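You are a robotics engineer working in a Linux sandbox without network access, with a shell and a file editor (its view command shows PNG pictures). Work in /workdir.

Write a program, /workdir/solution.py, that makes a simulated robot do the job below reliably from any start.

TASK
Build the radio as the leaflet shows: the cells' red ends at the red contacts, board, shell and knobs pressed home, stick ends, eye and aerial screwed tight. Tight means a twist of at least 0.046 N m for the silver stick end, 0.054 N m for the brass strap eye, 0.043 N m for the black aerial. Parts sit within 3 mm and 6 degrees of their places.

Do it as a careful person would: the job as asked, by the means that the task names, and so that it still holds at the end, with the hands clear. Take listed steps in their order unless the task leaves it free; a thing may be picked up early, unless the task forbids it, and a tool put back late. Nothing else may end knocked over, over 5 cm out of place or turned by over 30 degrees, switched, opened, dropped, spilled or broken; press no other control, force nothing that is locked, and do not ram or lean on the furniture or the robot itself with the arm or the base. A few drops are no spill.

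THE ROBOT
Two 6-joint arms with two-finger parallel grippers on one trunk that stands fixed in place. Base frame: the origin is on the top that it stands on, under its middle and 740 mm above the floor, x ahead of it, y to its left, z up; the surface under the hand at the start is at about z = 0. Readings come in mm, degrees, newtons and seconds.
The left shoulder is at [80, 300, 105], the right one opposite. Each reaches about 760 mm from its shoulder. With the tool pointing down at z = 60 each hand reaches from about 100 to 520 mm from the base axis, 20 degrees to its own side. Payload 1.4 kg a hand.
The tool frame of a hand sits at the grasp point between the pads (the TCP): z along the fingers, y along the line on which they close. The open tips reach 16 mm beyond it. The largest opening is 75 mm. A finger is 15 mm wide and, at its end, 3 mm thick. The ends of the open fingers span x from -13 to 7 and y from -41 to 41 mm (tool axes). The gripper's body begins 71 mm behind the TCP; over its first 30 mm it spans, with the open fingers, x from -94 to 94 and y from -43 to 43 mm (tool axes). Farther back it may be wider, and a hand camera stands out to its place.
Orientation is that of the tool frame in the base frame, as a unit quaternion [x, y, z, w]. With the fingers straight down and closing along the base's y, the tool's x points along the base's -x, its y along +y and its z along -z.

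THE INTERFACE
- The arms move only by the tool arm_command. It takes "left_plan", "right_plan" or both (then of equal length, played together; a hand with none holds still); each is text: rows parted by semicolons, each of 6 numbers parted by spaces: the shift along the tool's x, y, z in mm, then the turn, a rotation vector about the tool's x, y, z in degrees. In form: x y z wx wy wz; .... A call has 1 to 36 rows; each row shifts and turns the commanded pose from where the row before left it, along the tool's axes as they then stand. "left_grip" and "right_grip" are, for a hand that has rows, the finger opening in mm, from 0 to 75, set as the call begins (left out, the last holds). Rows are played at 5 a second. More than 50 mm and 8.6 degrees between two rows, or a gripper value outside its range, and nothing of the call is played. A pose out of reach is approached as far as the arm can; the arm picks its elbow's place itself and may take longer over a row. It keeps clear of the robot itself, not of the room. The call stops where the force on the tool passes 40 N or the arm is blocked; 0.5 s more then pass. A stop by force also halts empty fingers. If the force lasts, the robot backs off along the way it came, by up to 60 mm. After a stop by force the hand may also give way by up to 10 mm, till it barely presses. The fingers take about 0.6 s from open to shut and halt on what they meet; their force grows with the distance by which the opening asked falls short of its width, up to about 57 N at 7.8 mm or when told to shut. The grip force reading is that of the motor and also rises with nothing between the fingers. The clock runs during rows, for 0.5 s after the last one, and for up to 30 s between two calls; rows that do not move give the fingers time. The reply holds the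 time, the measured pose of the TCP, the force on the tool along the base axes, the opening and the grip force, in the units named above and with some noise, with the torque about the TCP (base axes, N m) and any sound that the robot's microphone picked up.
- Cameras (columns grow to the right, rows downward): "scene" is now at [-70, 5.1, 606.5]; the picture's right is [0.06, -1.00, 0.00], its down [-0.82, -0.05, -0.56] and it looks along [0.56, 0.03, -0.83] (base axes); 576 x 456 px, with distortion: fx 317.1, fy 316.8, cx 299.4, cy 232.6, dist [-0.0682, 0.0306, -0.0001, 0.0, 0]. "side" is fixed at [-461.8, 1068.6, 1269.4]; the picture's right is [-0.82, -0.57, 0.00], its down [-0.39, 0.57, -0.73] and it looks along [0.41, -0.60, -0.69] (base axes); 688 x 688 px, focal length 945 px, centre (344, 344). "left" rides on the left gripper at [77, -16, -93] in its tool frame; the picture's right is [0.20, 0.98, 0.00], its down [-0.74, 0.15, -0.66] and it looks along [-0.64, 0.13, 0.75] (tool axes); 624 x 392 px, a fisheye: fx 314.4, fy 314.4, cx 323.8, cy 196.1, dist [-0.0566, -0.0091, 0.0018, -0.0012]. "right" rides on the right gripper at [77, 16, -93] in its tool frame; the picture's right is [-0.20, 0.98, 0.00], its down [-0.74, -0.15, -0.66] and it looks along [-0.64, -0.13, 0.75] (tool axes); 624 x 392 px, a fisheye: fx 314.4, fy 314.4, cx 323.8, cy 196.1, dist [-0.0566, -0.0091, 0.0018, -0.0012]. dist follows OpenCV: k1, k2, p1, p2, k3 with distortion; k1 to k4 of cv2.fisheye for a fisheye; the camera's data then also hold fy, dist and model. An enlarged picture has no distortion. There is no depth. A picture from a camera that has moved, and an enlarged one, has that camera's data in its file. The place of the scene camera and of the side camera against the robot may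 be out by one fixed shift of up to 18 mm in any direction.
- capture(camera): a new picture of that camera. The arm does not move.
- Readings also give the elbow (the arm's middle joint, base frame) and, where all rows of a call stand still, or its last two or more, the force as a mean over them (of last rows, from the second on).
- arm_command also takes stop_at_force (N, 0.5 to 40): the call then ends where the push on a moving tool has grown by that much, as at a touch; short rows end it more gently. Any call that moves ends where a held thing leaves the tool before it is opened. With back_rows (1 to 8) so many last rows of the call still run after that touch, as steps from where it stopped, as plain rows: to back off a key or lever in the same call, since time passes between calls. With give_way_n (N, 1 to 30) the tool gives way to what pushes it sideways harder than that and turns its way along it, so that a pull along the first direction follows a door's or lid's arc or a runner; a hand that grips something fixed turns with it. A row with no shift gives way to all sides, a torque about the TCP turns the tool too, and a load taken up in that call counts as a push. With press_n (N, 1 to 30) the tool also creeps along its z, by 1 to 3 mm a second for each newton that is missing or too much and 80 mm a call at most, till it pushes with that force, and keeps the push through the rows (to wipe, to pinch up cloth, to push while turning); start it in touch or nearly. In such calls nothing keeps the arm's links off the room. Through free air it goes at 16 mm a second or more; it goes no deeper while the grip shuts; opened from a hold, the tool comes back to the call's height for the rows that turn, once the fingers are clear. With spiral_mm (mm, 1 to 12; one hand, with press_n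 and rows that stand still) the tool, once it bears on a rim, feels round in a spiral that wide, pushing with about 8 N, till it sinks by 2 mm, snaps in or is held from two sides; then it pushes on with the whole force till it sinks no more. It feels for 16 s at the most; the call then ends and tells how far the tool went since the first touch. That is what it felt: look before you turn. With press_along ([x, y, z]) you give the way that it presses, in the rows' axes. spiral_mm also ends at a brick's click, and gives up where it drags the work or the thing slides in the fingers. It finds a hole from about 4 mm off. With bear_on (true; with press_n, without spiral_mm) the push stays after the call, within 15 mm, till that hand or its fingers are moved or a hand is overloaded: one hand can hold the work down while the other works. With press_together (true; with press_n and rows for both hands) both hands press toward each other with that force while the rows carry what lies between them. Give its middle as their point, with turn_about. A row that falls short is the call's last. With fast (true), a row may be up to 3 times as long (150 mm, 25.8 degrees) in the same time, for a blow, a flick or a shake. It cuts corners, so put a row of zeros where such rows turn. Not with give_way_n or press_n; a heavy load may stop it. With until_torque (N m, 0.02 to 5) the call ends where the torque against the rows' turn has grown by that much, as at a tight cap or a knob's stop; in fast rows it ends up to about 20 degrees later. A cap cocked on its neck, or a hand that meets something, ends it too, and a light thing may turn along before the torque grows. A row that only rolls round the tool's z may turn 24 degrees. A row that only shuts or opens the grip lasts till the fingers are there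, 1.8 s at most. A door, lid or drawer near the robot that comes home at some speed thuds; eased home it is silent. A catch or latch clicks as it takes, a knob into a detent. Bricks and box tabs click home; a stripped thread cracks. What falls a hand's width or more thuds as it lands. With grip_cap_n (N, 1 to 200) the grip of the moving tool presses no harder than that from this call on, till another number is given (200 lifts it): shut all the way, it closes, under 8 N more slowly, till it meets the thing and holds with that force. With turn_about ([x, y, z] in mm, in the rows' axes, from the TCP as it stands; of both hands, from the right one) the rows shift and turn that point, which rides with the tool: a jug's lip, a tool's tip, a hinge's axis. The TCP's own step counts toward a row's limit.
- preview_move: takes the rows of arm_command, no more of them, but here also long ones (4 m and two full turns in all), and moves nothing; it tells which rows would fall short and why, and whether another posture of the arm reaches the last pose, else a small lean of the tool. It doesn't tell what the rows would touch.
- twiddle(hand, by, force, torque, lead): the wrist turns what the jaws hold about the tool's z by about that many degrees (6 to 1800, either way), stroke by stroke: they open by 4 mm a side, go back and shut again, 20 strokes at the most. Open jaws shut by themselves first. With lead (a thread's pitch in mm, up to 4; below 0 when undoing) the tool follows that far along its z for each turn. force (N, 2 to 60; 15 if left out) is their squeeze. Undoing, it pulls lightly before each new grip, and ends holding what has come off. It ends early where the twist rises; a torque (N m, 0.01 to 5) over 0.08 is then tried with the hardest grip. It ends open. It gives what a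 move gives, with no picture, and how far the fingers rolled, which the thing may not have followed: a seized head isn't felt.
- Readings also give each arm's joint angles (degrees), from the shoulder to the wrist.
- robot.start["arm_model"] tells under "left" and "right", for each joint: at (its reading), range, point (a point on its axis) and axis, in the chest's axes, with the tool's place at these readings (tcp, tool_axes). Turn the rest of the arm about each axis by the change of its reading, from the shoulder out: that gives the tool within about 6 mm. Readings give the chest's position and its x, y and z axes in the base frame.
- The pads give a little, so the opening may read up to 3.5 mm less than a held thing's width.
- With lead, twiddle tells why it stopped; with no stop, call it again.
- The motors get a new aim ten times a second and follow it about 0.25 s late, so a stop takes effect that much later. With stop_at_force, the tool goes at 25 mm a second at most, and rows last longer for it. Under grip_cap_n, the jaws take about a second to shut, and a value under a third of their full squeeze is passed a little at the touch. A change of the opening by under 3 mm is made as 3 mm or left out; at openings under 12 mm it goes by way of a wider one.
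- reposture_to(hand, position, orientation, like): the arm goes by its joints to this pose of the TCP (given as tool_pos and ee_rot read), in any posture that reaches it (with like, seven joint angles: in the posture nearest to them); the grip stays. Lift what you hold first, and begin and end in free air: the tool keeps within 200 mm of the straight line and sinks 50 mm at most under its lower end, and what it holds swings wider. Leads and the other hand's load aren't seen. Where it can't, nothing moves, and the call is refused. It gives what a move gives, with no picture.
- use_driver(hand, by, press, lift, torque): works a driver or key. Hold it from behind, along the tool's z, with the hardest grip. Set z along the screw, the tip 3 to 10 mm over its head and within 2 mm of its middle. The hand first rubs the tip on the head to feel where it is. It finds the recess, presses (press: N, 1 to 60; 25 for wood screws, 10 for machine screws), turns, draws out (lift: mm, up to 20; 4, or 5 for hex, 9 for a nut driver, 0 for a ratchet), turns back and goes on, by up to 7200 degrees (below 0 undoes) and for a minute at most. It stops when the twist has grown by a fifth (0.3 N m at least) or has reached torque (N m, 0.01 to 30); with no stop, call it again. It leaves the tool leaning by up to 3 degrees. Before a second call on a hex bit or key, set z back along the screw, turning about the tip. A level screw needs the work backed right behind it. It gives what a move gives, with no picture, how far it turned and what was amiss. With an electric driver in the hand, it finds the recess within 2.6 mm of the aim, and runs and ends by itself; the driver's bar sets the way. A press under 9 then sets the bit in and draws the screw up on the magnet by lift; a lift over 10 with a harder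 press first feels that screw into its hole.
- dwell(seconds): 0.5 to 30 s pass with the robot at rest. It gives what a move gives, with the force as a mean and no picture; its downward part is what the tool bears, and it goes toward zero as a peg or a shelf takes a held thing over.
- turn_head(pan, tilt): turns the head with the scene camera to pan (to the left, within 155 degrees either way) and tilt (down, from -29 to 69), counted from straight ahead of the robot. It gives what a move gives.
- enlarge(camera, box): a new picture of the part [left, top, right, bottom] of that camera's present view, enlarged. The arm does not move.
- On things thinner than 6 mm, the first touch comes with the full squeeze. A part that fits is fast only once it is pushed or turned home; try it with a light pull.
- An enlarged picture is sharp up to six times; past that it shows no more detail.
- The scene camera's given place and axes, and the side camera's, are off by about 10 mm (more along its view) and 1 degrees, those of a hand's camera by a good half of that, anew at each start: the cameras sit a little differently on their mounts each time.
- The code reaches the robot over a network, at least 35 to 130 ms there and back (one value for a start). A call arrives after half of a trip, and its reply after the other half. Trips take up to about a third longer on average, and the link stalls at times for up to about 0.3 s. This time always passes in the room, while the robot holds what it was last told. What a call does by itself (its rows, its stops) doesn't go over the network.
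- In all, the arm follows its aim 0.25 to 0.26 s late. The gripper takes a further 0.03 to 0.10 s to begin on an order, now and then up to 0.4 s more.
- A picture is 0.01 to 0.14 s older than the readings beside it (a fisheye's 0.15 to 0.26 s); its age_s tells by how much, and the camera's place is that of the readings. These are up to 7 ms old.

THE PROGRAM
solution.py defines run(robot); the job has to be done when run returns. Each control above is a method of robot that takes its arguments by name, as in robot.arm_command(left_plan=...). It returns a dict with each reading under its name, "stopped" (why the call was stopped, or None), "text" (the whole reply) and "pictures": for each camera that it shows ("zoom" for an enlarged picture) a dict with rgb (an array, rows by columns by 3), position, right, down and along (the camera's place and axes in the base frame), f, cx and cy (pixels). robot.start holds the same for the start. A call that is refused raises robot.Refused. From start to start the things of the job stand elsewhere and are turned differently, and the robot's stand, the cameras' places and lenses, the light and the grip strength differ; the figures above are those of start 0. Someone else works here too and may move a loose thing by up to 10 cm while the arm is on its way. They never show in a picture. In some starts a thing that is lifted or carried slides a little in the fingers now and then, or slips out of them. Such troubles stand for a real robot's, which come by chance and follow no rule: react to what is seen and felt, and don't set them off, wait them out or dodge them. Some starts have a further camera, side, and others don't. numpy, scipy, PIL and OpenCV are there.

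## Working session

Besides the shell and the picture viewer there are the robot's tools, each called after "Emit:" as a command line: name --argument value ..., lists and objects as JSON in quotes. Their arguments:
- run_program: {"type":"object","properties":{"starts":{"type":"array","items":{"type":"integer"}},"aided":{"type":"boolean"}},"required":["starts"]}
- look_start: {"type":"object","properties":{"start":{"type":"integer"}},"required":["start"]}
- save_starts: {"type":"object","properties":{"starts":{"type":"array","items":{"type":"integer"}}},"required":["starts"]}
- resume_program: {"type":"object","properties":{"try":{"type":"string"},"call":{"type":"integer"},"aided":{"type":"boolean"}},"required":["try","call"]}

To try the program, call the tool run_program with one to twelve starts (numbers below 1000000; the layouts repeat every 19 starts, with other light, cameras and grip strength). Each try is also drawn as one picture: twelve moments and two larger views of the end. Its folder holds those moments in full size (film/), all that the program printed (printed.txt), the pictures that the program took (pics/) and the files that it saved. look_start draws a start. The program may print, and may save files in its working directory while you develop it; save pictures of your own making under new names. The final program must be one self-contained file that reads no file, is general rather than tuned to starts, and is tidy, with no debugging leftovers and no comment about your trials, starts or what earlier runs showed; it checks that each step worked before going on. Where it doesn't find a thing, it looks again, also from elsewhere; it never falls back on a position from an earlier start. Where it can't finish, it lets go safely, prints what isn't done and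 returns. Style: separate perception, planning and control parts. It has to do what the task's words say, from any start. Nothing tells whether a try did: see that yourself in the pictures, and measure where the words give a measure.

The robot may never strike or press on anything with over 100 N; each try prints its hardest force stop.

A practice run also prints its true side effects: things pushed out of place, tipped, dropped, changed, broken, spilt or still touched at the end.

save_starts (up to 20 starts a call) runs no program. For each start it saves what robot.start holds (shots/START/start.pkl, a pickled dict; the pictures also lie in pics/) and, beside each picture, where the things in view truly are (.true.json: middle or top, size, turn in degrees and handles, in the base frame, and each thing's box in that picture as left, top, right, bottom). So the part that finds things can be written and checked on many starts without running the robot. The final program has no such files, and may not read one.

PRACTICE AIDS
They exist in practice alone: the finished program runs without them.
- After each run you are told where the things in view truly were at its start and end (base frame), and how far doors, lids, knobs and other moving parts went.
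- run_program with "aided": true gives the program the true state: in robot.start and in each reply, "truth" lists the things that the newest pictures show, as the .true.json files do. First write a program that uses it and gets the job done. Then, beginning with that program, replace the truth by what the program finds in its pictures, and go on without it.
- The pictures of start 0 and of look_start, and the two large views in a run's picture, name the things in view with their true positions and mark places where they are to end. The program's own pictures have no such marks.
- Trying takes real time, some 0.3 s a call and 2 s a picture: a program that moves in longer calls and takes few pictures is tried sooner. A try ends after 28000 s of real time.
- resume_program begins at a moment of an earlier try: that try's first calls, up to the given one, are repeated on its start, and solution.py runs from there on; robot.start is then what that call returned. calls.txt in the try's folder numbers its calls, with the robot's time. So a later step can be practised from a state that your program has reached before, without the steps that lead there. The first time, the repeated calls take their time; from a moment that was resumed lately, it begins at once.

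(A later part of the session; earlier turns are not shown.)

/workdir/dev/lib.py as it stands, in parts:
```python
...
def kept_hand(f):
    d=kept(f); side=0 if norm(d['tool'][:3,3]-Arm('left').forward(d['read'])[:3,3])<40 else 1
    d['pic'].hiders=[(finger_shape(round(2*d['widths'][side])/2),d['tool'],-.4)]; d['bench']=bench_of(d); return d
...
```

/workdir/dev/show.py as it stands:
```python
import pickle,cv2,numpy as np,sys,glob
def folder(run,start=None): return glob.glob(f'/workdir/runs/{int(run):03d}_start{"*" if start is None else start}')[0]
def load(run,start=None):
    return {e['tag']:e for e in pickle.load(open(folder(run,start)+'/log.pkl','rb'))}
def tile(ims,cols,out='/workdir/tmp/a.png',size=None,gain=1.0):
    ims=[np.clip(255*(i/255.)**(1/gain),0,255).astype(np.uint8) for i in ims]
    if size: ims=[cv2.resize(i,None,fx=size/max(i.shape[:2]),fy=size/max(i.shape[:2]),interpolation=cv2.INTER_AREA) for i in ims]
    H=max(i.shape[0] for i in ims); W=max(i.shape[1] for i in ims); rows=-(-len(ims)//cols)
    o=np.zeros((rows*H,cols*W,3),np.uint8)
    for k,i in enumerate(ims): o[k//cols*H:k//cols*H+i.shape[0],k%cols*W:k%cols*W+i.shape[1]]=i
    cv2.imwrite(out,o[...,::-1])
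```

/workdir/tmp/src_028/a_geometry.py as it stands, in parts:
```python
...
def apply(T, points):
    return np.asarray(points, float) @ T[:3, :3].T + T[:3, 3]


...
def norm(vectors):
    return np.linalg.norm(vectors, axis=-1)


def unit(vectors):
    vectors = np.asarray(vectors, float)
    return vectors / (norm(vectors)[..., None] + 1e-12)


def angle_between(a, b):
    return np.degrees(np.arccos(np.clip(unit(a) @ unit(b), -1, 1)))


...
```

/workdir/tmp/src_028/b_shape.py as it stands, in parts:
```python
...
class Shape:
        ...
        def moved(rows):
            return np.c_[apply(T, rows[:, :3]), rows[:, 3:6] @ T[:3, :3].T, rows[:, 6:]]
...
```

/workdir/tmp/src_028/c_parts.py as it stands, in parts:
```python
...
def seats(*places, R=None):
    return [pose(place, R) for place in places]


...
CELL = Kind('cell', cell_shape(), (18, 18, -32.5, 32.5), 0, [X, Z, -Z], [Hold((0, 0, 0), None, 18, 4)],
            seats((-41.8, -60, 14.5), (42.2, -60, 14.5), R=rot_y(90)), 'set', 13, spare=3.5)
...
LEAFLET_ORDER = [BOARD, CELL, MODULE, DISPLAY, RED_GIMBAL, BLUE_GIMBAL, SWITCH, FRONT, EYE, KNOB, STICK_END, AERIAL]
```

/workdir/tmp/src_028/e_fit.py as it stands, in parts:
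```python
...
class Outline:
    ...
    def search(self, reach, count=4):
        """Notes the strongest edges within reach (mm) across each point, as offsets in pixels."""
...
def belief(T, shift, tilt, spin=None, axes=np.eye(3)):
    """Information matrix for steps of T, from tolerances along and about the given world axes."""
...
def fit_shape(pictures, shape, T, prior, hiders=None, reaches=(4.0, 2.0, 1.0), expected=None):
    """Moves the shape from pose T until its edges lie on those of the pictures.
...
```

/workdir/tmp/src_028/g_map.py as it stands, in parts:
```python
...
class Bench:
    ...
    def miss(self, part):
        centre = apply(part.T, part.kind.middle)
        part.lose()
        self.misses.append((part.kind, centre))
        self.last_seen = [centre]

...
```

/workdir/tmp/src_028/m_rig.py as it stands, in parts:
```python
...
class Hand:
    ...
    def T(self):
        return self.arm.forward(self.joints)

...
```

View /workdir/tmp/a.png

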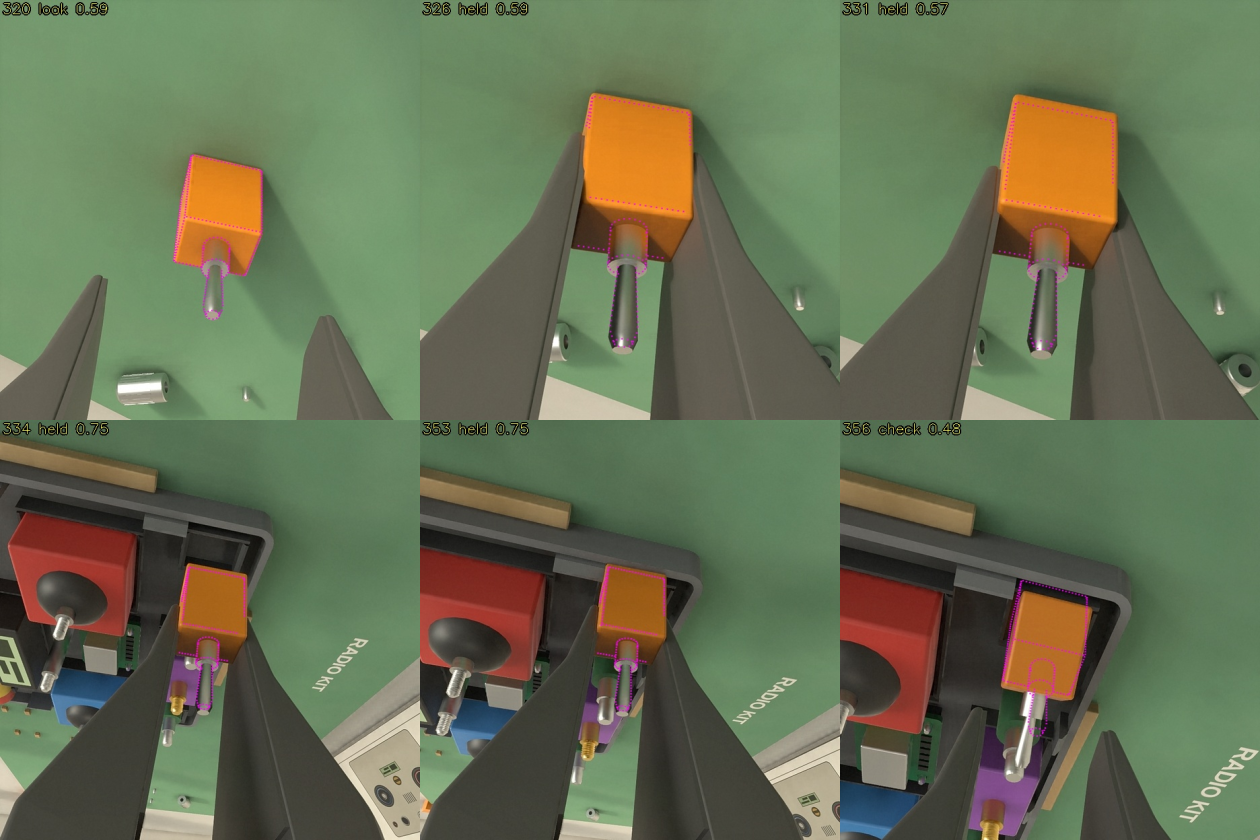

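```bash
cd /workdir; grep -n "off_truth" dev/*.py | head -3 | cut -c1-200; grep -n "def off_truth" -A6 dev/harness.py | cut -c1-250; cat src/m_rig.py
```

```text
dev/harness.py:62:def off_truth(kind, T):
dev/hooks.py:28:            note('saw',K.name,round(s,2),apply(part.T,K.middle).round(1),'up',part.T[2,:3],'vs truth',off_truth(K,part.T)); shot(pic,[(K.shape,part.T)],f'look {s:.2f}',pic.hiders)
dev/hooks.py:32:    tool,hiders=pic.tool,pic.hiders; note('held',K.name,round(r.score,2),'moved',tool[:3,:3].T@(apply(r.T,K.middle)-apply(T,K.middle)),step_between(T,r.T)[3:],'vs truth',off_truth(K,r.
62:def off_truth(kind, T):
63-    c = apply(STATE.get('to_true', np.eye(4)) @ T, kind.middle); d = [c - t['centre'] for t in STATE['truth'] or [] if kind.name in t['name']]
64-    return min(d, key=norm).round(1) if d else None
65-G = globals()
66-exec(HOOKS)
67-_run = run
68-def run(robot):


# ======================================================================
# Control: moves and pictures
# ======================================================================

FINE_JOINTS = [0, 1, 3, 5]  # turn, shoulder, wrist pitch and roll move the tool across, down, outward and round
STICTION = 0.35             # a joint cannot be made to move the tool by less than this
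SLACK = 0.15                # the turning joint lags behind its reading by up to so many degrees, either way


def plan_text(rows):
    return '; '.join(' '.join(f'{value:.3f}' for value in row) for row in rows)


def rows_along(start, path, postures, pace, easing):
    """Rows from the start through a dense path of poses, which the arm has in these postures.

    Each is at most pace mm long, ever shorter if easing, and bends no joint faster than it follows.
    """
    rows, last, posture = [], start, postures[0]
    for k, T in enumerate(path):
        ahead = min(k + 1, len(path) - 1)
        step, bend = step_between(last, path[ahead]), np.abs(postures[ahead] - posture)[1:4].max()
        longest = min(pace, 1 + 0.4 * norm(path[-1][:3, 3] - last[:3, 3])) if easing else pace
        if ahead == k or norm(step[:3]) > longest or norm(step[3:]) > 8.3 or bend > 6.5:
            for U in straight(last, T, 45)[1:] if norm(step_between(last, T)[3:]) > 8.5 else [T]:
                rows.append(step_between(last, U))
                last, posture = U, postures[k]
    return rows


def zoom_box(lens, camera, point, radius):
    """The part of a camera's plain picture that holds a ball around a point."""
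    centre = apply(inverse(camera), point)
    pixel, half = lens.pixels(centre)[0], radius * lens.focal[0] / norm(centre)
    pixel = np.clip(pixel, half / 2, lens.size - half / 2)
    return [int(v) for v in np.r_[np.maximum(pixel - half, 0), np.minimum(pixel + half, lens.size)]]


class Rig:
    """The robot, with its latest readings and what is known of its errors."""

    def __init__(self, robot):
        self.robot, self.readings = robot, robot.start
        self.heard = ''  # the sounds since this was last cleared
        pictures = robot.start['pictures']
        self.hands = {arm: Hand(self, arm, Lens(pictures[arm.side])) for arm in (Arm('left'), Arm('right'))}
        self.calibration = Calibration({arm: inverse(hand.read_pose) @ camera_pose(pictures[arm.side])
                                        for arm, hand in self.hands.items()})
        self.scene_lens, self.scene_camera = Lens(pictures['scene']), camera_pose(pictures['scene'])

    def call(self, control, **arguments):
        try:
            reply = getattr(self.robot, control)(**arguments)
        except self.robot.Refused as refusal:
            raise Setback(f'{control} was refused: {refusal}') from refusal
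        if 'left_tool_pos' in reply:
            self.readings = reply
            for hand in self.hands.values():
                hand.follow_slack()
        self.heard += ' '.join(line for line in reply['text'].splitlines() if 'heard' in line)
        return reply

    @property
    def snapped(self):
        return 'snap' in self.heard or 'click' in self.heard

    def scene_picture(self, point, radius):
        box = zoom_box(self.scene_lens, self.scene_camera, point, radius)
        arms = [(arm.shape(hand.joints), np.eye(4), 0.0) for arm, hand in self.hands.items()]
        return Picture(self.call('enlarge', camera='scene', box=box)['pictures']['zoom'], self.scene_camera, arms)

    def turn_head(self, pan, tilt):
        self.call('turn_head', pan=pan, tilt=tilt)
        self.scene_camera = camera_pose(self.call('capture', camera='scene')['pictures']['scene'])


class Hand:
    """One arm with its gripper and camera. All poses given to it are true ones, not readings."""

    def __init__(self, rig, arm, lens):
        self.rig, self.arm, self.lens = rig, arm, lens
        self.ideal = Arm(arm.side)  # the arm as the robot's readings have it
        self.parked = False
        self.slack, self.last_turn = 0.0, self.ideal.backward(self.read_pose)[0]

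    def reading(self, name):
        return self.rig.readings[f'{self.arm.side}_{name}']

    @property
    def read_pose(self):
        return pose(self.reading('tool_pos'), Rotation.from_quat(self.reading('ee_rot')).as_matrix())

    def follow_slack(self):
        turn_now = self.ideal.backward(self.read_pose)[0]
        self.slack, self.last_turn = np.clip(self.slack + turn_now - self.last_turn, -SLACK, SLACK), turn_now

    def read_joints(self, read_pose):
        return self.ideal.backward(read_pose) - self.slack * np.eye(6)[0]

    @property
    def joints(self):
        read = self.read_joints(self.read_pose)
        return read + self.arm.sag(read)

    @property
    def T(self):
        return self.arm.forward(self.joints)

    @property
    def width(self):
        return self.reading('width')

    def picture(self, point, radius):
        """An enlarged picture of a ball around a point; it also notes the joint readings and the tool's pose."""
        calibration = self.rig.calibration
        box = zoom_box(self.lens, self.T @ calibration.mount(self.arm), point, radius)
        data = self.rig.call('enlarge', camera=self.arm.side, box=box)['pictures']['zoom']
        read = self.read_joints(camera_pose(data) @ inverse(calibration.stated_mounts[self.arm]))
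        tool = self.arm.forward(read + self.arm.sag(read))
        picture = Picture(data, tool @ calibration.mount(self.arm), [(finger_shape(round(2 * self.width) / 2), tool, -0.4)])
        picture.read, picture.tool = read, tool
        return picture

    def commands(self, postures):
        """The poses to ask for, so that the arm comes to these postures."""
        return self.ideal.forward(postures - self.arm.sag(postures) + self.slack * np.eye(6)[0])

    def rows(self, stretches, pace, easing=False):
        """Rows along stretches of postures, with a halt after each."""
        rows, last = [], self.read_pose
        for postures in stretches:
            if not np.isfinite(postures).all():
                raise Setback('a pose is out of reach')
            path = self.commands(postures)
            rows += rows_along(last, path, postures, pace, easing) + [np.zeros(6)]
            last = path[-1]
        return rows

    def play(self, rows, opening=None, **options):
        self.parked = False
        if opening is not None:
            options[f'{self.arm.side}_grip'] = float(np.clip(opening, 0, 75))
        for first in range(0, len(rows), 36):
            reply = self.rig.call('arm_command', **{f'{self.arm.side}_plan': plan_text(rows[first:first + 36])}, **options)
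            if reply['stopped'] or 'out of reach' in reply['text']:
                break
        return reply

    def follow(self, stretches, opening=None, pace=42.0):
        """A move through free air."""
        reply = self.play(self.rows(stretches, pace) + [np.zeros(6)], opening)
        miss = step_between(self.T, self.arm.forward(stretches[-1][-1]))
        if reply['stopped'] or norm(miss[:3]) > 15 or norm(miss[3:]) > 6:
            raise Setback(f'the {self.arm.side} arm stopped short: {reply["stopped"] or "out of reach"}')

    def line_to(self, T):
        return [self.arm.backward(straight(self.T, T, 0.5))]

    def go_straight(self, T, opening=None, pace=15.0):
        self.follow(self.line_to(T), opening, pace)

    def rise(self, height):
        self.follow([rising(self.arm, self.T, self.T[2, 3] + height)], pace=15)

    def ease_to(self, T, opening=None):
        """Goes straight to T, slowly over the last millimetres. True if it met something."""
        return bool(self.play(self.rows(self.line_to(T), 5, easing=True), opening, stop_at_force=15)['stopped'])

    def fine_moves(self, point, shift, spin=0.0):
        """Splits a small shift of a point of the tool, and a spin about the upright, among the fine joints.

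        Returns each joint's share in mm, or in degrees for the roll, and the posture's change for a unit of each.
        """
        levers = self.arm.levers(self.joints, point)[FINE_JOINTS][:, [0, 1, 2, 5]]
        sizes = np.r_[norm(levers[:3, :3]), 1]
        shares = np.linalg.lstsq((levers / sizes[:, None]).T, np.r_[shift, spin], rcond=0.1)[0]
        return shares, np.eye(6)[FINE_JOINTS] / sizes[:, None]

    def creep(self, point, shares):
        """Makes these fine moves, urging each joint on until its friction has let it follow."""
        start, way, urged = self.T, np.sign(shares) * (np.abs(shares) > STICTION), np.zeros(4)
        for _ in range(12):
            moved = self.T @ inverse(start)
            done, units = self.fine_moves(point, apply(moved, point) - point, heading(moved[:, 0]))
            left = (shares - done) * way
            way *= (left > STICTION) & (urged - done * way < 9)
            if not way.any():
                return
            steps = np.abs(way) * np.clip(left, 0.5, 3)
            change = (way * steps) @ units
            change[0] += abs(way[0]) * (way[0] * SLACK - self.slack) / 2
            urged += steps
            if self.play([step_between(*self.commands(self.joints + [0 * change, change])), np.zeros(6)])['stopped']:
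                return

    def creep_to(self, T):
        point = self.T[:3, 3]
        self.creep(point, self.fine_moves(point, T[:3, 3] - point)[0] * (1, 1, 1, 0))

    def feel_along(self, postures, force):
        """Goes slowly through these postures until the tool is pushed back with this force. True if it met something."""
        path = [self.read_pose, *self.commands(postures)]
        if not np.isfinite(path).all():
            raise Setback('a pose is out of reach')
        rows = [step_between(A, B) for A, B in itertools.pairwise(path)]
        return bool(self.play(rows + [np.zeros(6)], stop_at_force=force)['stopped'])

    def feel_to(self, T, force):
        return self.feel_along(self.arm.backward(straight(self.T, T, 2.0)[1:]), force)

    def pushing(self, force):
        """The options of a move that pushes straight down with this force."""
        return {'press_n': force, 'press_along': [float(v) for v in -self.T[2, :3]]}

    def press(self, force, seconds, **options):
        """Pushes straight down, from a touch or nearly."""
        return self.play([np.zeros(6)] * round(5 * seconds), **self.pushing(force), **options)

    def rub(self, force, radius):
        """Pushes straight down while the upright tool goes round a small circle."""
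        points = radius * np.vstack([0 * X, X / 2, circle(12), X, X / 2, 0 * X])
        self.play([np.r_[step, 0, 0, 0] for step in np.diff(points, axis=0)], **self.pushing(force))

    def twist(self, postures, torque, **options):
        """Turns through these postures until it takes this torque. Returns the angle, and whether the torque came."""
        before = self.T
        rows = [step_between(A, B) for A, B in itertools.pairwise(self.commands(postures[::4]))]
        stopped = self.play(rows, until_torque=torque, **options)['stopped']
        return (heading(before[:, 1]) - heading(self.T[:, 1]) + 60) % 360 - 60, 'torque' in (stopped or '')

    def ease_off(self):
        """Takes back a push, so that the hand stays where it is when the fingers open."""
        self.press(1.5, 1.2)

    def grip(self, opening, **options):
        return self.play([np.zeros(6)], opening, **options)
```

```bash
cd /workdir; sed -n 1,75p dev/harness.py | cut -c1-220; sed -n 22,45p dev/hooks.py | cut -c1-260; ls runs/028_start143/keep | wc -l; ls runs/028_start143/keep | head -30 | tr '\n' ' '; grep -n "def kept" -A12 dev/lib.py | cut -c1-220
```

```text
# ---------------- development harness ----------------
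import pickle, time, os, traceback
np.set_printoptions(precision=2, suppress=True, linewidth=200)
TRACE = open('trace.txt', 'w'); STATE = dict(n=0, pics=0, t0=time.time(), depth=0, builder=None, truth=None, t=0)
def note(*a):
    print(f'[{STATE["n"]:4d} {STATE["t"]:6.1f}]' + ' ' * STATE['depth'], *a, file=TRACE, flush=True)
SKIP = ('stops so far', 'stopped in row', 't:', 'left_', 'right_', 'chest', 'head pan', 'left joints allow', 'right joints allow')
def slim(d): return {**d, 'pictures': {k: {**v, 'rgb': np.zeros(v['rgb'].shape[:2] + (0,), np.uint8)} for k, v in d['pictures'].items()}}
class Spy:
    def __init__(s, r): s.r = r; s.start = pickle.loads(START) if 'START' in G else r.start; pickle.dump(slim(s.start), open('start.pkl', 'wb')); s.Refused = r.Refused; STATE['truth'] = r.start.get('truth')
    def __getattr__(s, name):
        def f(**k):
            STATE['n'] += 1
            try: r = getattr(s.r, name)(**k)
            except s.r.Refused as e: note('REFUSED', name, e); raise
            STATE['t'] = r.get('t', STATE['t'])
            if r.get('truth'): STATE['truth'] = r['truth']
            if name in ('enlarge', 'capture'): STATE['data'] = r['pictures']; return r
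            h = k.get('hand') or ('left' if 'left_plan' in k else 'right')
            extra = ' | '.join(l for l in r['text'].split('\n') if not l.startswith(SKIP))
            opts = {a: (round(v, 2) if isinstance(v, float) else v) for a, v in k.items() if not a.endswith('plan') and a != 'press_along'}
            if name == 'preview_move' or h + '_tool_pos' not in r: note(' .', name, extra); return r
            b = STATE['builder']; p = pose(r[h + '_tool_pos'], Rotation.from_quat(r[h + '_ee_rot']).as_matrix())
            T = p
            if b: hd = list(b.rig.hands.values())[h == 'right']; q = hd.ideal.backward(p); T = hd.arm.forward(q + hd.arm.sag(q))
            note(' .', h[0], name[:7], k.get(h + '_plan', ';').count(';') + 1, opts or '', T[:3, 3], 'F', r[h + '_force'], *(['M', r[h + '_torque'], 'roll', r[h + '_joint angles'][-1]] if 'until_torque' in k or STATE.get
            return r
        return f
def shot(pic, items, text, hiders=()):
    STATE['pics'] += 1; im = np.clip(255 * (pic.rgb / 255.) ** (1 / 1.3), 0, 255).astype(np.uint8)
    for k, (sh, T) in enumerate(items):
        for p in Outline(pic, sh, T, hiders, limit=2000).pixels:
            cv2.circle(im, tuple(np.round(p * 16).astype(int)), 9, [(255, 0, 255), (0, 255, 255), (255, 255, 0)][k % 3], -1, cv2.LINE_AA, 4)
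    for c, w in (((0, 0, 0), 4), ((255, 255, 0), 1)): cv2.putText(im, f'{STATE["n"]} {text}', (3, 20), 0, .7, c, w)
    os.makedirs('look', exist_ok=True); cv2.imwrite(f'look/{STATE["n"]:04d}_{STATE["pics"]:03d}.jpg', im[..., ::-1])
def keep(tag, pic, **more):
    os.makedirs('keep', exist_ok=True)
    d = dict(tag=tag, jpg=cv2.imencode('.jpg', pic.rgb, [1, 97])[1], f=pic.f, centre=pic.centre, T=pic.T, tool=getattr(pic, 'tool', None), read=getattr(pic, 'read', None), truth=STATE['truth'], n=STATE['n'], **more)
    b = STATE['builder']
    if b and b.bench: d.update(radio=b.bench.radio, parts=[(p.kind.name, p.T, p.seat) for p in b.bench.parts], widths=[h.width for h in b.rig.hands.values()])
    pickle.dump(d, open(f'keep/{STATE["n"]:04d}_{tag}.pkl', 'wb'))
def after(owner, name):
    def deco(g):
        f = owner[name] if isinstance(owner, dict) else getattr(owner, name)
        def w(*a, **k):
            r = f(*a, **k); g(r, *a, **k); return r
        owner.__setitem__(name, w) if isinstance(owner, dict) else setattr(owner, name, w)
    return deco
def traced(cls, name):
    f = getattr(cls, name)
    def w(s, *a, **k):
        note(name, *[x.kind.name if isinstance(x, Part) else x.name if isinstance(x, Kind) else x for x in a if isinstance(x, (Part, Kind, int))]); STATE['depth'] += 1
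        try: return f(s, *a, **k)
        except Setback as e: note('SETBACK', name, e); raise
        except Exception as e:
            if not getattr(e, 'told', 0): e.told = 1; note('BUG', traceback.format_exc()); print('BUG', name, repr(e))
            raise
        finally: STATE['depth'] -= 1
    setattr(cls, name, w)
def off_truth(kind, T):
    c = apply(STATE.get('to_true', np.eye(4)) @ T, kind.middle); d = [c - t['centre'] for t in STATE['truth'] or [] if kind.name in t['name']]
    return min(d, key=norm).round(1) if d else None
G = globals()
exec(HOOKS)
_run = run
def run(robot):
    _init = Builder.__init__
    def init(s, r): _init(s, r); STATE['builder'] = s
    Builder.__init__ = init
    try: (G.get('dev_run') or _run)(Spy(robot))
    except Exception: note(traceback.format_exc()); print(traceback.format_exc()[-700:])
    print('real', round(time.time() - STATE['t0']), 'cpu', round(time.process_time()))
    try: return _look(b,hand,part,*a)
    finally:
        pic=STATE['pic']; K=part.kind; keep('look',pic,kind=K.name,T0=T0,T1=part.T)
        if part.T is None: shot(pic,[(K.shape,T0)],'LOST',pic.hiders)
        else:
            f=fit_shape([pic],K.shape,part.T,belief(part.T,.01,.01),[pic.hiders],(1,)); s=judge(pic,K,f,pic.hiders).score
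            note('saw',K.name,round(s,2),apply(part.T,K.middle).round(1),'up',part.T[2,:3],'vs truth',off_truth(K,part.T)); shot(pic,[(K.shape,part.T)],f'look {s:.2f}',pic.hiders)
Builder.look_at=_l
@after(G,'fit_held')
def _(r,pic,K,T,tol):
    tool,hiders=pic.tool,pic.hiders; note('held',K.name,round(r.score,2),'moved',tool[:3,:3].T@(apply(r.T,K.middle)-apply(T,K.middle)),step_between(T,r.T)[3:],'vs truth',off_truth(K,r.T)); shot(pic,[(K.shape,r.T)],f'held {r.score:.2f}',hiders); keep('held',pic
@after(Builder,'sight_radio')
def _(r,b,pic,point,*a):
    note('radio seen off by',apply(r@inverse(b.bench.radio),point)-point,step_between(b.bench.radio,r)[3:],'' if r is not b.bench.radio else 'NOFIT'); STATE['radio']=r
_spic=Rig.scene_picture
def _sp(s,*a):
    STATE['pic']=_spic(s,*a); return STATE['pic']
Rig.scene_picture=_sp
@after(Builder,'sight_seated')
def _(r,b,view,part):
    note('seated',part.kind.name,r[0],round(r[1],2),'seat vs truth',off_truth(part.kind,part.T)); pic=STATE['pic']; T=STATE['radio']@inverse(b.bench.radio)@part.T
    shot(pic,[(part.kind.shape,T)],f'check {r[1]:.2f}',pic.hiders); keep('check',pic,kind=part.kind.name,T1=T)
@after(Builder,'sight_load')
def _(r,b,seat):
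332
0003_radio.pkl 0004_radio.pkl 0007_radio.pkl 0008_radio.pkl 0025_mast.pkl 0032_fingers24.pkl 0032_fingers75.pkl 0034_radio.pkl 0036_radio.pkl 0038_radio.pkl 0040_radio.pkl 0042_radio.pkl 0044_radio.pkl 0046_radio.pkl 0055_fingers24.pkl 0055_fingers74.pkl 0057_radio.pkl 0059_radio.pkl 0062_radio.pkl 0064_radio.pkl 0066_radio.pkl 0068_radio.pkl 0070_radio.pkl 0108_look.pkl 0110_look.pkl 0116_held.pkl 0119_held.pkl 0126_look.pkl 0131_held.pkl 0134_held.pkl 71:def kept(path):
72-    d=pickle.load(open(path,'rb')); rgb=cv2.imdecode(d['jpg'],1); pic=Picture(dict(rgb=rgb,f=d['f'],cx=d['centre'][0],cy=d['centre'][1]),d['T']); pic.tool=d['tool']; pic.read=d['read']; d['pic']=pic
73-    return d
74-def bench_of(d):
75-    b=Bench([Arm('left'),Arm('right')],d['radio'])
76-    for p,(n,T,s) in zip(b.parts,d['parts']): p.T,p.seat=T,s
77-    return b
78:def kept_hand(f):
79-    d=kept(f); side=0 if norm(d['tool'][:3,3]-Arm('left').forward(d['read'])[:3,3])<40 else 1
80-    d['pic'].hiders=[(finger_shape(round(2*d['widths'][side])/2),d['tool'],-.4)]; d['bench']=bench_of(d); return d
81-def scene_log(run,s):
82-    from show import folder
83-    f=folder(run,s); L=pickle.load(open(f+'/log.pkl','rb')); d=pickle.load(open(sorted(glob.glob(f+'/state/*.pkl'))[0],'rb'))
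84-    v=d['values']; arms=[Arm('left',v[:24].reshape(4,6)),Arm('right',v[24:48].reshape(4,6))]; b=Bench(arms,d['radio']); b.leaflet=(LEAFLET_STAND,d['leaflet']); b.mast=d['mast'] if 'mast' in d else pose(inverse(d['to_t
85-    for p,x in zip(b.parts,d['parts']): p.T,p.seat,p.sure=x
86-    pics=[]
87-    for e in L['pics'][L['n']:]:
88-        p=Picture(dict(rgb=cv2.imdecode(e['jpg'],1),f=e['f'],cx=e['centre'][0],cy=e['centre'][1]),e['T'],[(a.shape(q),np.eye(4),0.) for a,q in zip(arms,e['q'])]); p.point,p.radius=e['point'],e['radius']; pics.append(p
89-    return b,pics
90-def state_bench(path):
```

```bash
cd /workdir; export PYTHONPATH=$PYTHONPATH:/workdir/dev OMP_NUM_THREADS=1 OPENBLAS_NUM_THREADS=1; sed -n 32p dev/hooks.py | cut -c240-400; sed -n 315,320p src/n_skills.py; grep -n "to_true" dev/hooks.py | cut -c1-260; head -12 tmp/w1.py | cut -c1-200; head -8 dev/lib.py | cut -c1-200
```

```text
ers); keep('held',pic,kind=K.name,T0=T,T1=r.T)
            raise Setback(f'the {load.part.kind.name} has slipped out')

    def look_at_load(self, radius=0.0, tolerances=(0.4, 0.4, 2)):
        """Measures how the part lies in the fingers. Returns the picture."""
        self.feel_load()
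        load, kind = self.load, self.load.part.kind
67:    if a: STATE['to_true']=pose([a[0][0]-140,a[0][1]+150,8.],rot_z(-90))@inverse(b.bench.radio); note('mast in true frame',apply(STATE['to_true'],b.bench.mast[:3,3]))
75:           parts=[(p.T,p.seat,p.sure,p.fast,p.turned) for p in b.bench.parts],parked=[h.parked for h in b.rig.hands.values()],to_true=STATE.get('to_true'),n=STATE['n'],readings={k:v for k,v in b.rig.readings.items() if k not in('pictures','truth')},
81:    if d['to_true'] is not None: STATE['to_true']=d['to_true']
import re,sys,glob,numpy as np
def vec(s): return np.array([float(x) for x in s.split()])
for f in sorted(glob.glob(sys.argv[1]+'*/trace.txt')):
    L=open(f).read().split('\n'); last=None; looks=0; out=[]
    for i,l in enumerate(L):
        m=re.search(r'MISS (.*?) \[(.*?)\] \[(.*?)\]',l)
        if m: last=(m[1],vec(m[2]),vec(m[3])); looks+=1
        if re.search(r'\] *insert',l): out.append([l[1:5]]); looks=0
        if re.search(r'\] *enter$',l):
            stops=[]; 
            for j in range(i+1,i+12):
                mm=re.search(r'MISS (.*?) \[(.*?)\] \[(.*?)\]',L[j])
import glob,sys,os
sys.path.insert(0,'/workdir/dev')
for _f in sorted(glob.glob('/workdir/src/*.py')): exec(compile(open(_f).read(),_f,'exec'))
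from show import load,tile
np.set_printoptions(precision=2,suppress=True,linewidth=170)
def overlay(pic,items,gain=1.4,up=1,hiders=()):
    im=np.clip(255*(pic.rgb/255.)**(1/gain),0,255).astype(np.uint8)
    if up!=1: im=cv2.resize(im,None,fx=up,fy=up,interpolation=cv2.INTER_CUBIC)
```

```bash
cd /workdir; export PYTHONPATH=$PYTHONPATH:/workdir/dev OMP_NUM_THREADS=1 OPENBLAS_NUM_THREADS=1; cat > tmp/x1.py <<'EOF'
exec(open('dev/lib.py').read())
import re,pickle
def vec(s): return np.array([float(x) for x in s.split()])
KINDS={k.name:k for k in LEAFLET_ORDER}
def free(pic,K,T):
    axes=pic.tool[:3,:3]
    for r in ((2,1),(1.5,1,0.8)):
        f=fit_shape([pic],K.shape,T,belief(T,12,(0.5,0.6,0.5),axes=axes),[pic.hiders],r); T=f.T
    return f
out=[]
for f in sorted(glob.glob(sys.argv[1]+'*/trace.txt')):
    run=os.path.dirname(f); L=open(f).read().split('\n'); want=0
    for i,l in enumerate(L):
        if re.search(r'\] *insert',l): want=3; k=0
        m=re.match(r'\[ *(\d+).*held (.*?) ([01]\.\d+) moved.*vs truth \[(.*?)\]',l)
        if m and want:
            mm=re.search(r'radio seen off by \[(.*?)\]',L[i+1])
            if not mm: continue
            want-=1; n=int(m[1])
            try: d=kept_hand(f'{run}/keep/{n:04d}_held.pkl')
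            except FileNotFoundError: continue
            K=KINDS[d['kind']]; pic=d['pic']; T=d['T1']; ray=unit(apply(T,K.middle)-pic.eye)
            ft=free(pic,K,T); dd=(apply(T,K.middle)-apply(ft.T,K.middle))@ray
            e=(vec(m[4])-vec(mm[1]))@ray
            out.append((os.path.basename(run),n,K.name,k,dd,e,ft.support,float(m[3]))); k+=1
pickle.dump(out,open('tmp/x1_'+sys.argv[2]+'.pkl','wb'))
EOF
(python tmp/x1.py runs/028 a & python tmp/x1.py runs/027 b & wait) 2>&1 | tail -5
cat > tmp/x2.py <<'EOF'
import pickle,numpy as np
o=pickle.load(open('tmp/x1_a.pkl','rb'))+pickle.load(open('tmp/x1_b.pkl','rb'))
for k in dict.fromkeys(r[2] for r in o):
    a=np.array([r[4:6] for r in o if r[2]==k]); d,e=a.T; fe=e-d
    print(f'{k:13s} n={len(a):3d} pinned err {e.mean():5.2f}±{e.std():4.2f} [{e.min():5.1f},{e.max():5.1f}]  free err {fe.mean():5.2f}±{fe.std():4.2f} [{fe.min():5.1f},{fe.max():5.1f}]  d {d.mean():5.2f}±{d.std():4.2f} [{d.min():5.1f},{d.max():5.1f}] corr {np.corrcoef(d,e)[0,1]:.2f} slope {np.polyfit(d,e,1).round(2)}')
for r in o:
    if r[3]==0 and (abs(r[4])>3.5 or abs(r[5])>3): print(r[:3],np.round(r[4:],2))
EOF
python tmp/x2.py | cut -c1-200 | head -70
```

```text
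main board    n= 75 pinned err  0.22±1.03 [ -2.8,  2.6]  free err  0.34±0.48 [ -1.0,  1.7]  d -0.11±1.11 [ -3.5,  2.8] corr 0.90 slope [0.84 0.32]
cell          n=141 pinned err -0.01±0.84 [ -1.7,  2.6]  free err -0.36±0.43 [ -1.9,  0.7]  d  0.35±0.82 [ -1.6,  2.5] corr 0.87 slope [ 0.88 -0.32]
radio module  n= 69 pinned err  0.66±1.14 [ -2.6,  2.9]  free err -0.16±0.76 [ -2.2,  2.6]  d  0.81±1.23 [ -2.6,  3.4] corr 0.80 slope [0.74 0.05]
display       n= 70 pinned err  0.81±0.82 [ -1.6,  2.7]  free err  0.43±0.63 [ -0.8,  2.0]  d  0.38±0.86 [ -2.0,  1.5] corr 0.72 slope [0.69 0.55]
red gimbal    n= 69 pinned err  0.59±0.94 [ -1.8,  2.3]  free err  0.04±0.58 [ -1.3,  1.1]  d  0.55±1.01 [ -1.9,  2.3] corr 0.83 slope [0.77 0.17]
blue gimbal   n= 69 pinned err  0.51±0.91 [ -0.9,  3.7]  free err -0.17±0.47 [ -1.3,  1.0]  d  0.68±0.80 [ -0.6,  3.2] corr 0.86 slope [ 0.98 -0.15]
switch        n=153 pinned err  0.90±1.93 [ -7.7,  8.6]  free err -0.49±0.87 [ -2.7,  2.4]  d  1.39±1.92 [-10.2,  8.0] corr 0.90 slope [ 0.9  -0.36]
front shell   n= 88 pinned err -0.63±0.92 [ -2.7,  1.3]  free err -0.80±0.73 [ -2.8,  0.9]  d  0.17±0.68 [ -1.1,  2.2] corr 0.62 slope [ 0.83 -0.77]
strap eye     n= 69 pinned err  1.38±0.85 [ -1.2,  3.0]  free err  1.30±0.60 [ -0.7,  2.5]  d  0.08±0.78 [ -1.2,  1.7] corr 0.74 slope [0.8  1.32]
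knob          n=141 pinned err  1.44±0.79 [ -0.2,  3.7]  free err  2.43±0.88 [  0.7,  5.5]  d -1.00±0.95 [ -2.8,  1.2] corr 0.51 slope [0.42 1.86]
stick end     n=141 pinned err  0.83±1.41 [ -3.6,  3.4]  free err  1.47±0.72 [ -0.4,  3.5]  d -0.64±1.40 [ -5.3,  3.5] corr 0.87 slope [0.88 1.39]
aerial        n= 74 pinned err -1.57±1.70 [ -5.9,  3.1]  free err -2.54±1.26 [ -5.2,  1.0]  d  0.97±1.47 [ -3.7,  3.6] corr 0.69 slope [ 0.81 -2.35]
('028_start141', 428, 'switch') [4.23 4.41 0.82 0.59]
('028_start142', 724, 'stick end') [3.52 3.35 0.84 0.25]
('028_start143', 334, 'switch') [8.03 8.63 0.84 0.75]
('028_start145', 957, 'aerial') [ 0.34 -3.97  0.83  0.85]
('028_start147', 973, 'aerial') [-3.66 -5.92  0.8   0.81]
('027_start115', 570, 'knob') [0.17 3.14 0.84 0.83]
('027_start116', 607, 'knob') [0.11 3.1  0.87 0.85]
('027_start121', 419, 'blue gimbal') [3.1  3.61 0.79 0.74]
('027_start121', 1071, 'switch') [-10.15  -7.74   0.77   0.63]
('027_start125', 518, 'switch') [3.57 3.2  0.88 0.8 ]
('027_start126', 129, 'main board') [-3.55 -2.71  0.85  0.86]
('027_start126', 951, 'stick end') [-3.87 -3.3   0.85  0.8 ]
('027_start126', 1207, 'stick end') [-5.32 -3.36  0.87  0.85]
('027_start126', 1290, 'aerial') [ 0.21 -5.03  0.87  0.78]
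('027_start126', 1346, 'aerial') [2.18 3.13 0.69 0.71]
('027_start127', 1258, 'aerial') [-2.72 -4.48  0.75  0.7 ]
```

```bash
cd /workdir; export PYTHONPATH=$PYTHONPATH:/workdir/dev OMP_NUM_THREADS=1 OPENBLAS_NUM_THREADS=1; cat > tmp/x3.py <<'EOF'
exec(open('tmp/x1.py').read().split('out=[]')[0])
out=[]
for f in sorted(glob.glob(sys.argv[1]+'*/trace.txt')):
    run=os.path.dirname(f); L=open(f).read().split('\n'); hist=[]; enters=0
    for i,l in enumerate(L):
        if re.search(r'\] *insert',l): hist=[]; enters=0
        if re.search(r'\] *enter$',l): enters+=1; before=list(hist)
        m=re.match(r'\[ *(\d+).*held (.*?) ([01]\.\d+) moved',l)
        if m:
            mm=re.search(r'radio seen off by \[(.*?)\]',L[i+1])
            if mm: hist.append((int(m[1]),vec(mm[1])))
        m=re.search(r'\] *fasten (\d)',l)
        if m and hist:
            seat=int(m[1]); row=[]
            for n,off in (before[-1],hist[-1]):
                d=kept_hand(f'{run}/keep/{n:04d}_held.pkl'); K=KINDS[d['kind']]; pic=d['pic']; T=d['T1']
                pt=K.middle*(K is CELL)+3*Z*(K is not CELL); ray=unit(apply(T,pt)-pic.eye); ft=free(pic,K,T); dd=(apply(T,K.middle)-apply(ft.T,K.middle))@ray
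                home=apply(d['radio']@K.seats[seat],pt)+off; miss=apply(T,pt)-home; h=norm(ray[:2])
                row+=[dd,miss[:2]@ray[:2]/h/h,miss[2],ray[2]]
            out.append((os.path.basename(run),n,K.name,enters,*row))
pickle.dump(out,open('tmp/x3_'+sys.argv[2]+'.pkl','wb'))
EOF
(python tmp/x3.py runs/028 a & python tmp/x3.py runs/027 b & wait) 2>&1 | tail -5
cat > tmp/x4.py <<'EOF'
import pickle,numpy as np
o=pickle.load(open('tmp/x3_a.pkl','rb'))+pickle.load(open('tmp/x3_b.pkl','rb'))
for k in dict.fromkeys(r[2] for r in o):
    a=np.array([r[3:] for r in o if r[2]==k]); n,d0,e0,z0,rz0,d,e,z,rz=a.T; fe=e-d0
    print(f'{k:13s} n={len(a):3d} first {np.mean(n==1):.2f} mean tries {n.mean():.2f} max {n.max():.0f}| pinned {e.mean():5.2f}±{e.std():4.2f}  free(before) {fe.mean():5.2f}±{fe.std():4.2f} free(after) {(e-d).mean():5.2f}±{(e-d).std():4.2f} d0 {d0.mean():5.2f}±{d0.std():4.2f} corr {np.corrcoef(d0,e)[0,1]:.2f} slope {np.polyfit(d0,e,1).round(2)} z {z.mean():.2f}±{z.std():.2f} zfree {(z-d0*rz).mean():.2f}±{(z-d0*rz).std():.2f}')
EOF
python tmp/x4.py | cut -c1-240 | head -70
```

```text
main board    n= 24 first 0.62 mean tries 1.54 max 4| pinned -0.07±0.79  free(before) -0.15±0.50 free(after) -0.29±0.41 d0  0.09±0.89 corr 0.83 slope [ 0.73 -0.13] z 1.24±0.67 zfree 1.32±0.54
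cell          n= 47 first 0.98 mean tries 1.02 max 2| pinned -0.10±1.09  free(before) -0.49±0.90 free(after) -0.36±0.87 d0  0.39±0.82 corr 0.58 slope [ 0.76 -0.4 ] z 2.92±0.99 zfree 3.23±1.12
radio module  n= 23 first 0.74 mean tries 1.30 max 3| pinned  1.08±1.25  free(before)  0.12±0.69 free(after)  1.03±1.09 d0  0.96±1.23 corr 0.84 slope [0.86 0.26] z 0.21±0.86 zfree 0.94±0.44
display       n= 23 first 0.91 mean tries 1.09 max 2| pinned  1.24±1.01  free(before)  0.93±0.65 free(after)  1.43±0.84 d0  0.31±0.81 corr 0.77 slope [0.95 0.94] z 0.03±0.77 zfree 0.27±0.63
red gimbal    n= 23 first 0.91 mean tries 1.09 max 2| pinned  0.60±1.32  free(before) -0.11±0.67 free(after)  0.65±0.77 d0  0.71±1.00 corr 0.87 slope [ 1.15 -0.22] z 0.52±0.79 zfree 1.06±0.41
blue gimbal   n= 23 first 0.91 mean tries 1.17 max 4| pinned  0.60±0.76  free(before) -0.16±0.48 free(after)  0.62±0.77 d0  0.76±0.78 corr 0.81 slope [ 0.78 -0.  ] z 0.61±0.77 zfree 1.19±0.54
switch        n= 48 first 0.77 mean tries 1.27 max 4| pinned  1.28±1.31  free(before) -0.39±1.55 free(after)  0.42±2.08 d0  1.67±1.38 corr 0.34 slope [0.32 0.75] z -0.12±0.98 zfree 1.18±1.23
front shell   n= 23 first 0.65 mean tries 1.65 max 5| pinned  0.03±1.27  free(before) -0.18±1.03 free(after) -0.16±1.07 d0  0.21±0.69 corr 0.58 slope [ 1.07 -0.19] z 3.11±0.79 zfree 3.27±1.06
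strap eye     n= 23 first 0.78 mean tries 1.30 max 3| pinned  1.28±0.82  free(before)  1.14±0.48 free(after)  1.49±0.45 d0  0.13±0.77 corr 0.82 slope [0.88 1.16] z 1.69±0.62 zfree 1.80±0.41
knob          n= 46 first 0.54 mean tries 1.83 max 4| pinned  1.32±0.89  free(before)  2.29±0.94 free(after)  2.17±0.86 d0 -0.97±0.89 corr 0.44 slope [0.44 1.74] z 0.15±0.58 zfree -0.64±0.56
stick end     n= 46 first 0.63 mean tries 1.48 max 4| pinned  0.37±1.25  free(before)  1.01±0.82 free(after)  0.97±0.73 d0 -0.64±1.28 corr 0.79 slope [0.77 0.87] z 2.04±1.01 zfree 1.52±0.32
aerial        n= 23 first 0.57 mean tries 1.65 max 5| pinned  0.71±1.96  free(before) -0.21±3.04 free(after) -0.56±2.92 d0  0.93±1.57 corr -0.48 slope [-0.6   1.27] z 2.74±0.94 zfree 3.43±1.61
```

```bash
cd /workdir; export PYTHONPATH=$PYTHONPATH:/workdir/dev OMP_NUM_THREADS=1 OPENBLAS_NUM_THREADS=1; cat > tmp/x5.py <<'EOF'
exec(open('tmp/x1.py').read().split('out=[]')[0])
out=[]
def meas(run,n,off,seat):
    d=kept_hand(f'{run}/keep/{n:04d}_held.pkl'); K=KINDS[d['kind']]; pic=d['pic']; T=d['T1']
    pt=K.middle*(K is CELL)+3*Z*(K is not CELL); ray=unit(apply(T,pt)-pic.eye); ft=free(pic,K,T); dd=(apply(T,K.middle)-apply(ft.T,K.middle))@ray
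    H=d['radio']@K.seats[seat]; home=apply(H,pt)+off; miss=apply(T,pt)-home; a=unit(ray*(1,1,0)); B=np.array([a,np.cross(Z,a),Z])
    return dict(K=K.name,n=n,d=dd,miss=B@miss,ray=B@ray,tilt=angle_between(T[:3,2],H[:3,2]),entry=K.entry,stop=K.stop)
for f in sorted(glob.glob(sys.argv[1]+'*/trace.txt')):
    run=os.path.dirname(f); L=open(f).read().split('\n'); hist=[]; pend=False
    for i,l in enumerate(L):
        m=re.search(r'\] *insert (\d)',l)
        if m: hist=[]; tries=[]; seat=int(m[1]); pend=False
        if re.search(r'\] *enter$',l): pend=True
        m=re.match(r'\[ *(\d+).*held (.*?) ([01]\.\d+) moved',l)
        if m:
            mm=re.search(r'radio seen off by \[(.*?)\]',L[i+1])
            if mm:
                hist.append((int(m[1]),vec(mm[1])))
                if pend: tries.append([meas(run,*h,seat) for h in hist[-2:]]); pend=False
        if re.search(r'\] *fasten (\d)',l) and hist: out.append((os.path.basename(run),tries))
pickle.dump(out,open('tmp/x5_'+sys.argv[2]+'.pkl','wb'))
EOF
(python tmp/x5.py runs/028 a & python tmp/x5.py runs/027 b & wait) 2>&1 | tail -5
cat > tmp/x6.py <<'EOF'
import pickle,numpy as np
np.set_printoptions(precision=1,suppress=True,linewidth=200)
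o=pickle.load(open('tmp/x5_a.pkl','rb'))+pickle.load(open('tmp/x5_b.pkl','rb'))
bias={'display':.9,'strap eye':1.1,'knob':2.3,'stick end':1.0}
def new(m,d=None): 
    if m['K']=='aerial': return m['miss']
    return m['miss']-((m['d'] if d is None else d)+bias.get(m['K'],0))*m['ray']
for k in dict.fromkeys(t[0][0]['K'] for _,t in o):
    R=[t for _,t in o if t[0][0]['K']==k]
    ok=np.array([new(t[-1][1],t[-1][0]['d']) for t in R]); oka=np.array([new(t[-1][1]) for t in R]); old=np.array([t[-1][1]['miss'] for t in R])
    C=[(new(c[1]),new(t[-1][1],t[-1][0]['d']),c[1]['miss'],t[-1][1]['miss'],c[1]['tilt']) for t in R for c in t[:-1]]
    print(f"{k:13s} in: new mean {ok.mean(0)} sd {ok.std(0)} z-range {oka[:,2].min():.1f}..{oka[:,2].max():.1f} | old mean {old.mean(0)} sd {old.std(0)} z-range {old[:,2].min():.1f}..{old[:,2].max():.1f}")
    if len(C)>2:
        c,s,co,so=(np.array([x[j] for x in C]) for j in range(4)); e=R[0][0][0]['entry']; lev=np.array([x[4]<2.5 for x in C])
        print(f"    caught n={len(C)} z new {c[:,2].mean():.1f}±{c[:,2].std():.1f} [{c[:,2].min():.1f},{c[:,2].max():.1f}] old {co[:,2].mean():.1f}±{co[:,2].std():.1f} [{co[:,2].min():.1f},{co[:,2].max():.1f}] entry {e}; level {lev.sum()}", 'fit new',np.polyfit(c[lev,2]-e,s[lev,0],1).round(2) if lev.sum()>3 else '', 'old',np.polyfit(co[lev,2]-e,so[lev,0],1).round(2) if lev.sum()>3 else '', 'caught at xy sd',c[:,:2].std(0),'mean',c[:,:2].mean(0))
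EOF
python tmp/x6.py | cut -c1-240 | head -70
```

```text
main board    in: new mean [-0.1 -0.   1.3] sd [0.3 0.2 0.5] z-range 0.7..2.8 | old mean [-0.  -0.   1.2] sd [0.4 0.2 0.7] z-range -0.0..2.9
    caught n=13 z new 6.4±0.7 [5.6,7.7] old 6.3±0.7 [5.1,7.4] entry 6; level 13 fit new [-0.  -0.1] old [-0.4  0.1] caught at xy sd [1.5 0.7] mean [ 0.1 -0.1]
cell          in: new mean [-0.3 -0.1  3.2] sd [0.5 0.6 1.1] z-range 0.5..5.4 | old mean [-0.  -0.1  2.9] sd [0.7 0.6 1. ] z-range 0.0..4.9
radio module  in: new mean [ 0.1 -0.1  0.9] sd [0.4 0.4 0.4] z-range -1.1..1.6 | old mean [ 0.7 -0.1  0.2] sd [0.8 0.4 0.9] z-range -1.3..2.6
    caught n=7 z new 8.3±0.5 [7.4,9.0] old 7.7±0.9 [7.1,9.9] entry 8; level 7 fit new [ 0.1 -0. ] old [-0.8  0.2] caught at xy sd [2.  1.1] mean [-0.6 -1.1]
display       in: new mean [0.  0.1 1. ] sd [0.3 0.4 0.6] z-range -0.7..1.8 | old mean [0.7 0.1 0. ] sd [0.6 0.4 0.8] z-range -1.5..2.3
red gimbal    in: new mean [-0.1  0.   1.1] sd [0.4 0.4 0.4] z-range -1.1..1.4 | old mean [0.4 0.  0.5] sd [0.8 0.4 0.8] z-range -0.8..2.1
blue gimbal   in: new mean [-0.1 -0.1  1.2] sd [0.3 0.3 0.5] z-range -0.8..2.4 | old mean [ 0.4 -0.1  0.6] sd [0.5 0.3 0.8] z-range -1.9..2.2
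    caught n=4 z new 8.1±0.4 [7.6,8.6] old 7.8±0.3 [7.4,8.0] entry 8; level 4 fit new [0.5 0.6] old [-1.2  0.7] caught at xy sd [0.6 0.9] mean [ 2.2 -0.2]
switch        in: new mean [-0.3 -0.1  1.2] sd [1.  0.4 1.2] z-range -2.2..7.7 | old mean [ 0.8 -0.1 -0.1] sd [0.9 0.4 1. ] z-range -2.6..2.9
    caught n=13 z new 8.4±0.4 [7.8,9.1] old 7.5±1.6 [5.4,10.3] entry 8; level 13 fit new [ 0.8 -0.2] old [-0.8  0.6] caught at xy sd [1.7 1.9] mean [-1.1  0.9]
front shell   in: new mean [-0.1  0.   3.3] sd [0.7 0.9 1.1] z-range 1.7..5.8 | old mean [0.  0.  3.1] sd [0.8 0.9 0.8] z-range 1.7..4.5
    caught n=15 z new 5.7±0.8 [4.2,7.3] old 5.7±0.8 [4.6,7.2] entry 6.5; level 15 fit new [-0.  0.] old [-0.3 -0.2] caught at xy sd [1.3 1.4] mean [1.2 0.4]
strap eye     in: new mean [0.  0.  2.7] sd [0.3 0.1 0.4] z-range 1.4..3.2 | old mean [0.8 0.  1.7] sd [0.5 0.1 0.6] z-range 0.5..3.2
    caught n=7 z new 7.2±1.9 [2.8,9.1] old 6.5±1.5 [3.4,8.6] entry 8; level 6 fit new [0.2 0.2] old [0.3 1.3] caught at xy sd [1.7 1. ] mean [ 0.2 -0.2]
knob          in: new mean [-0.  -0.   1.2] sd [0.5 0.3 0.6] z-range -0.2..2.2 | old mean [ 0.8 -0.   0.1] sd [0.5 0.3 0.6] z-range -1.1..1.2
    caught n=38 z new 8.8±0.5 [7.7,9.9] old 7.6±0.5 [6.4,8.5] entry 8.7; level 36 fit new [-0.8  0.1] old [-0.7 -0. ] caught at xy sd [1.5 1.2] mean [-0.5 -0.2]
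stick end     in: new mean [ 0.  -0.   2.3] sd [0.5 0.4 0.3] z-range 1.7..3.1 | old mean [ 0.2 -0.   2. ] sd [0.7 0.4 1. ] z-range -0.2..6.0
    caught n=22 z new 6.0±1.9 [2.0,7.8] old 6.2±2.0 [2.8,10.4] entry 7.7; level 22 fit new [-0.   0.1] old [-0.1 -0.3] caught at xy sd [2.5 1. ] mean [0.2 0.2]
aerial        in: new mean [0.4 0.1 2.7] sd [1.3 0.5 0.9] z-range 0.5..4.3 | old mean [0.4 0.1 2.7] sd [1.3 0.5 0.9] z-range 0.5..4.3
    caught n=15 z new 7.2±2.3 [3.5,9.9] old 7.2±2.3 [3.5,9.9] entry 8.1; level 14 fit new [-0.2 -0.1] old [-0.2 -0.1] caught at xy sd [1.3 1. ] mean [ 0.9 -0.1]
```

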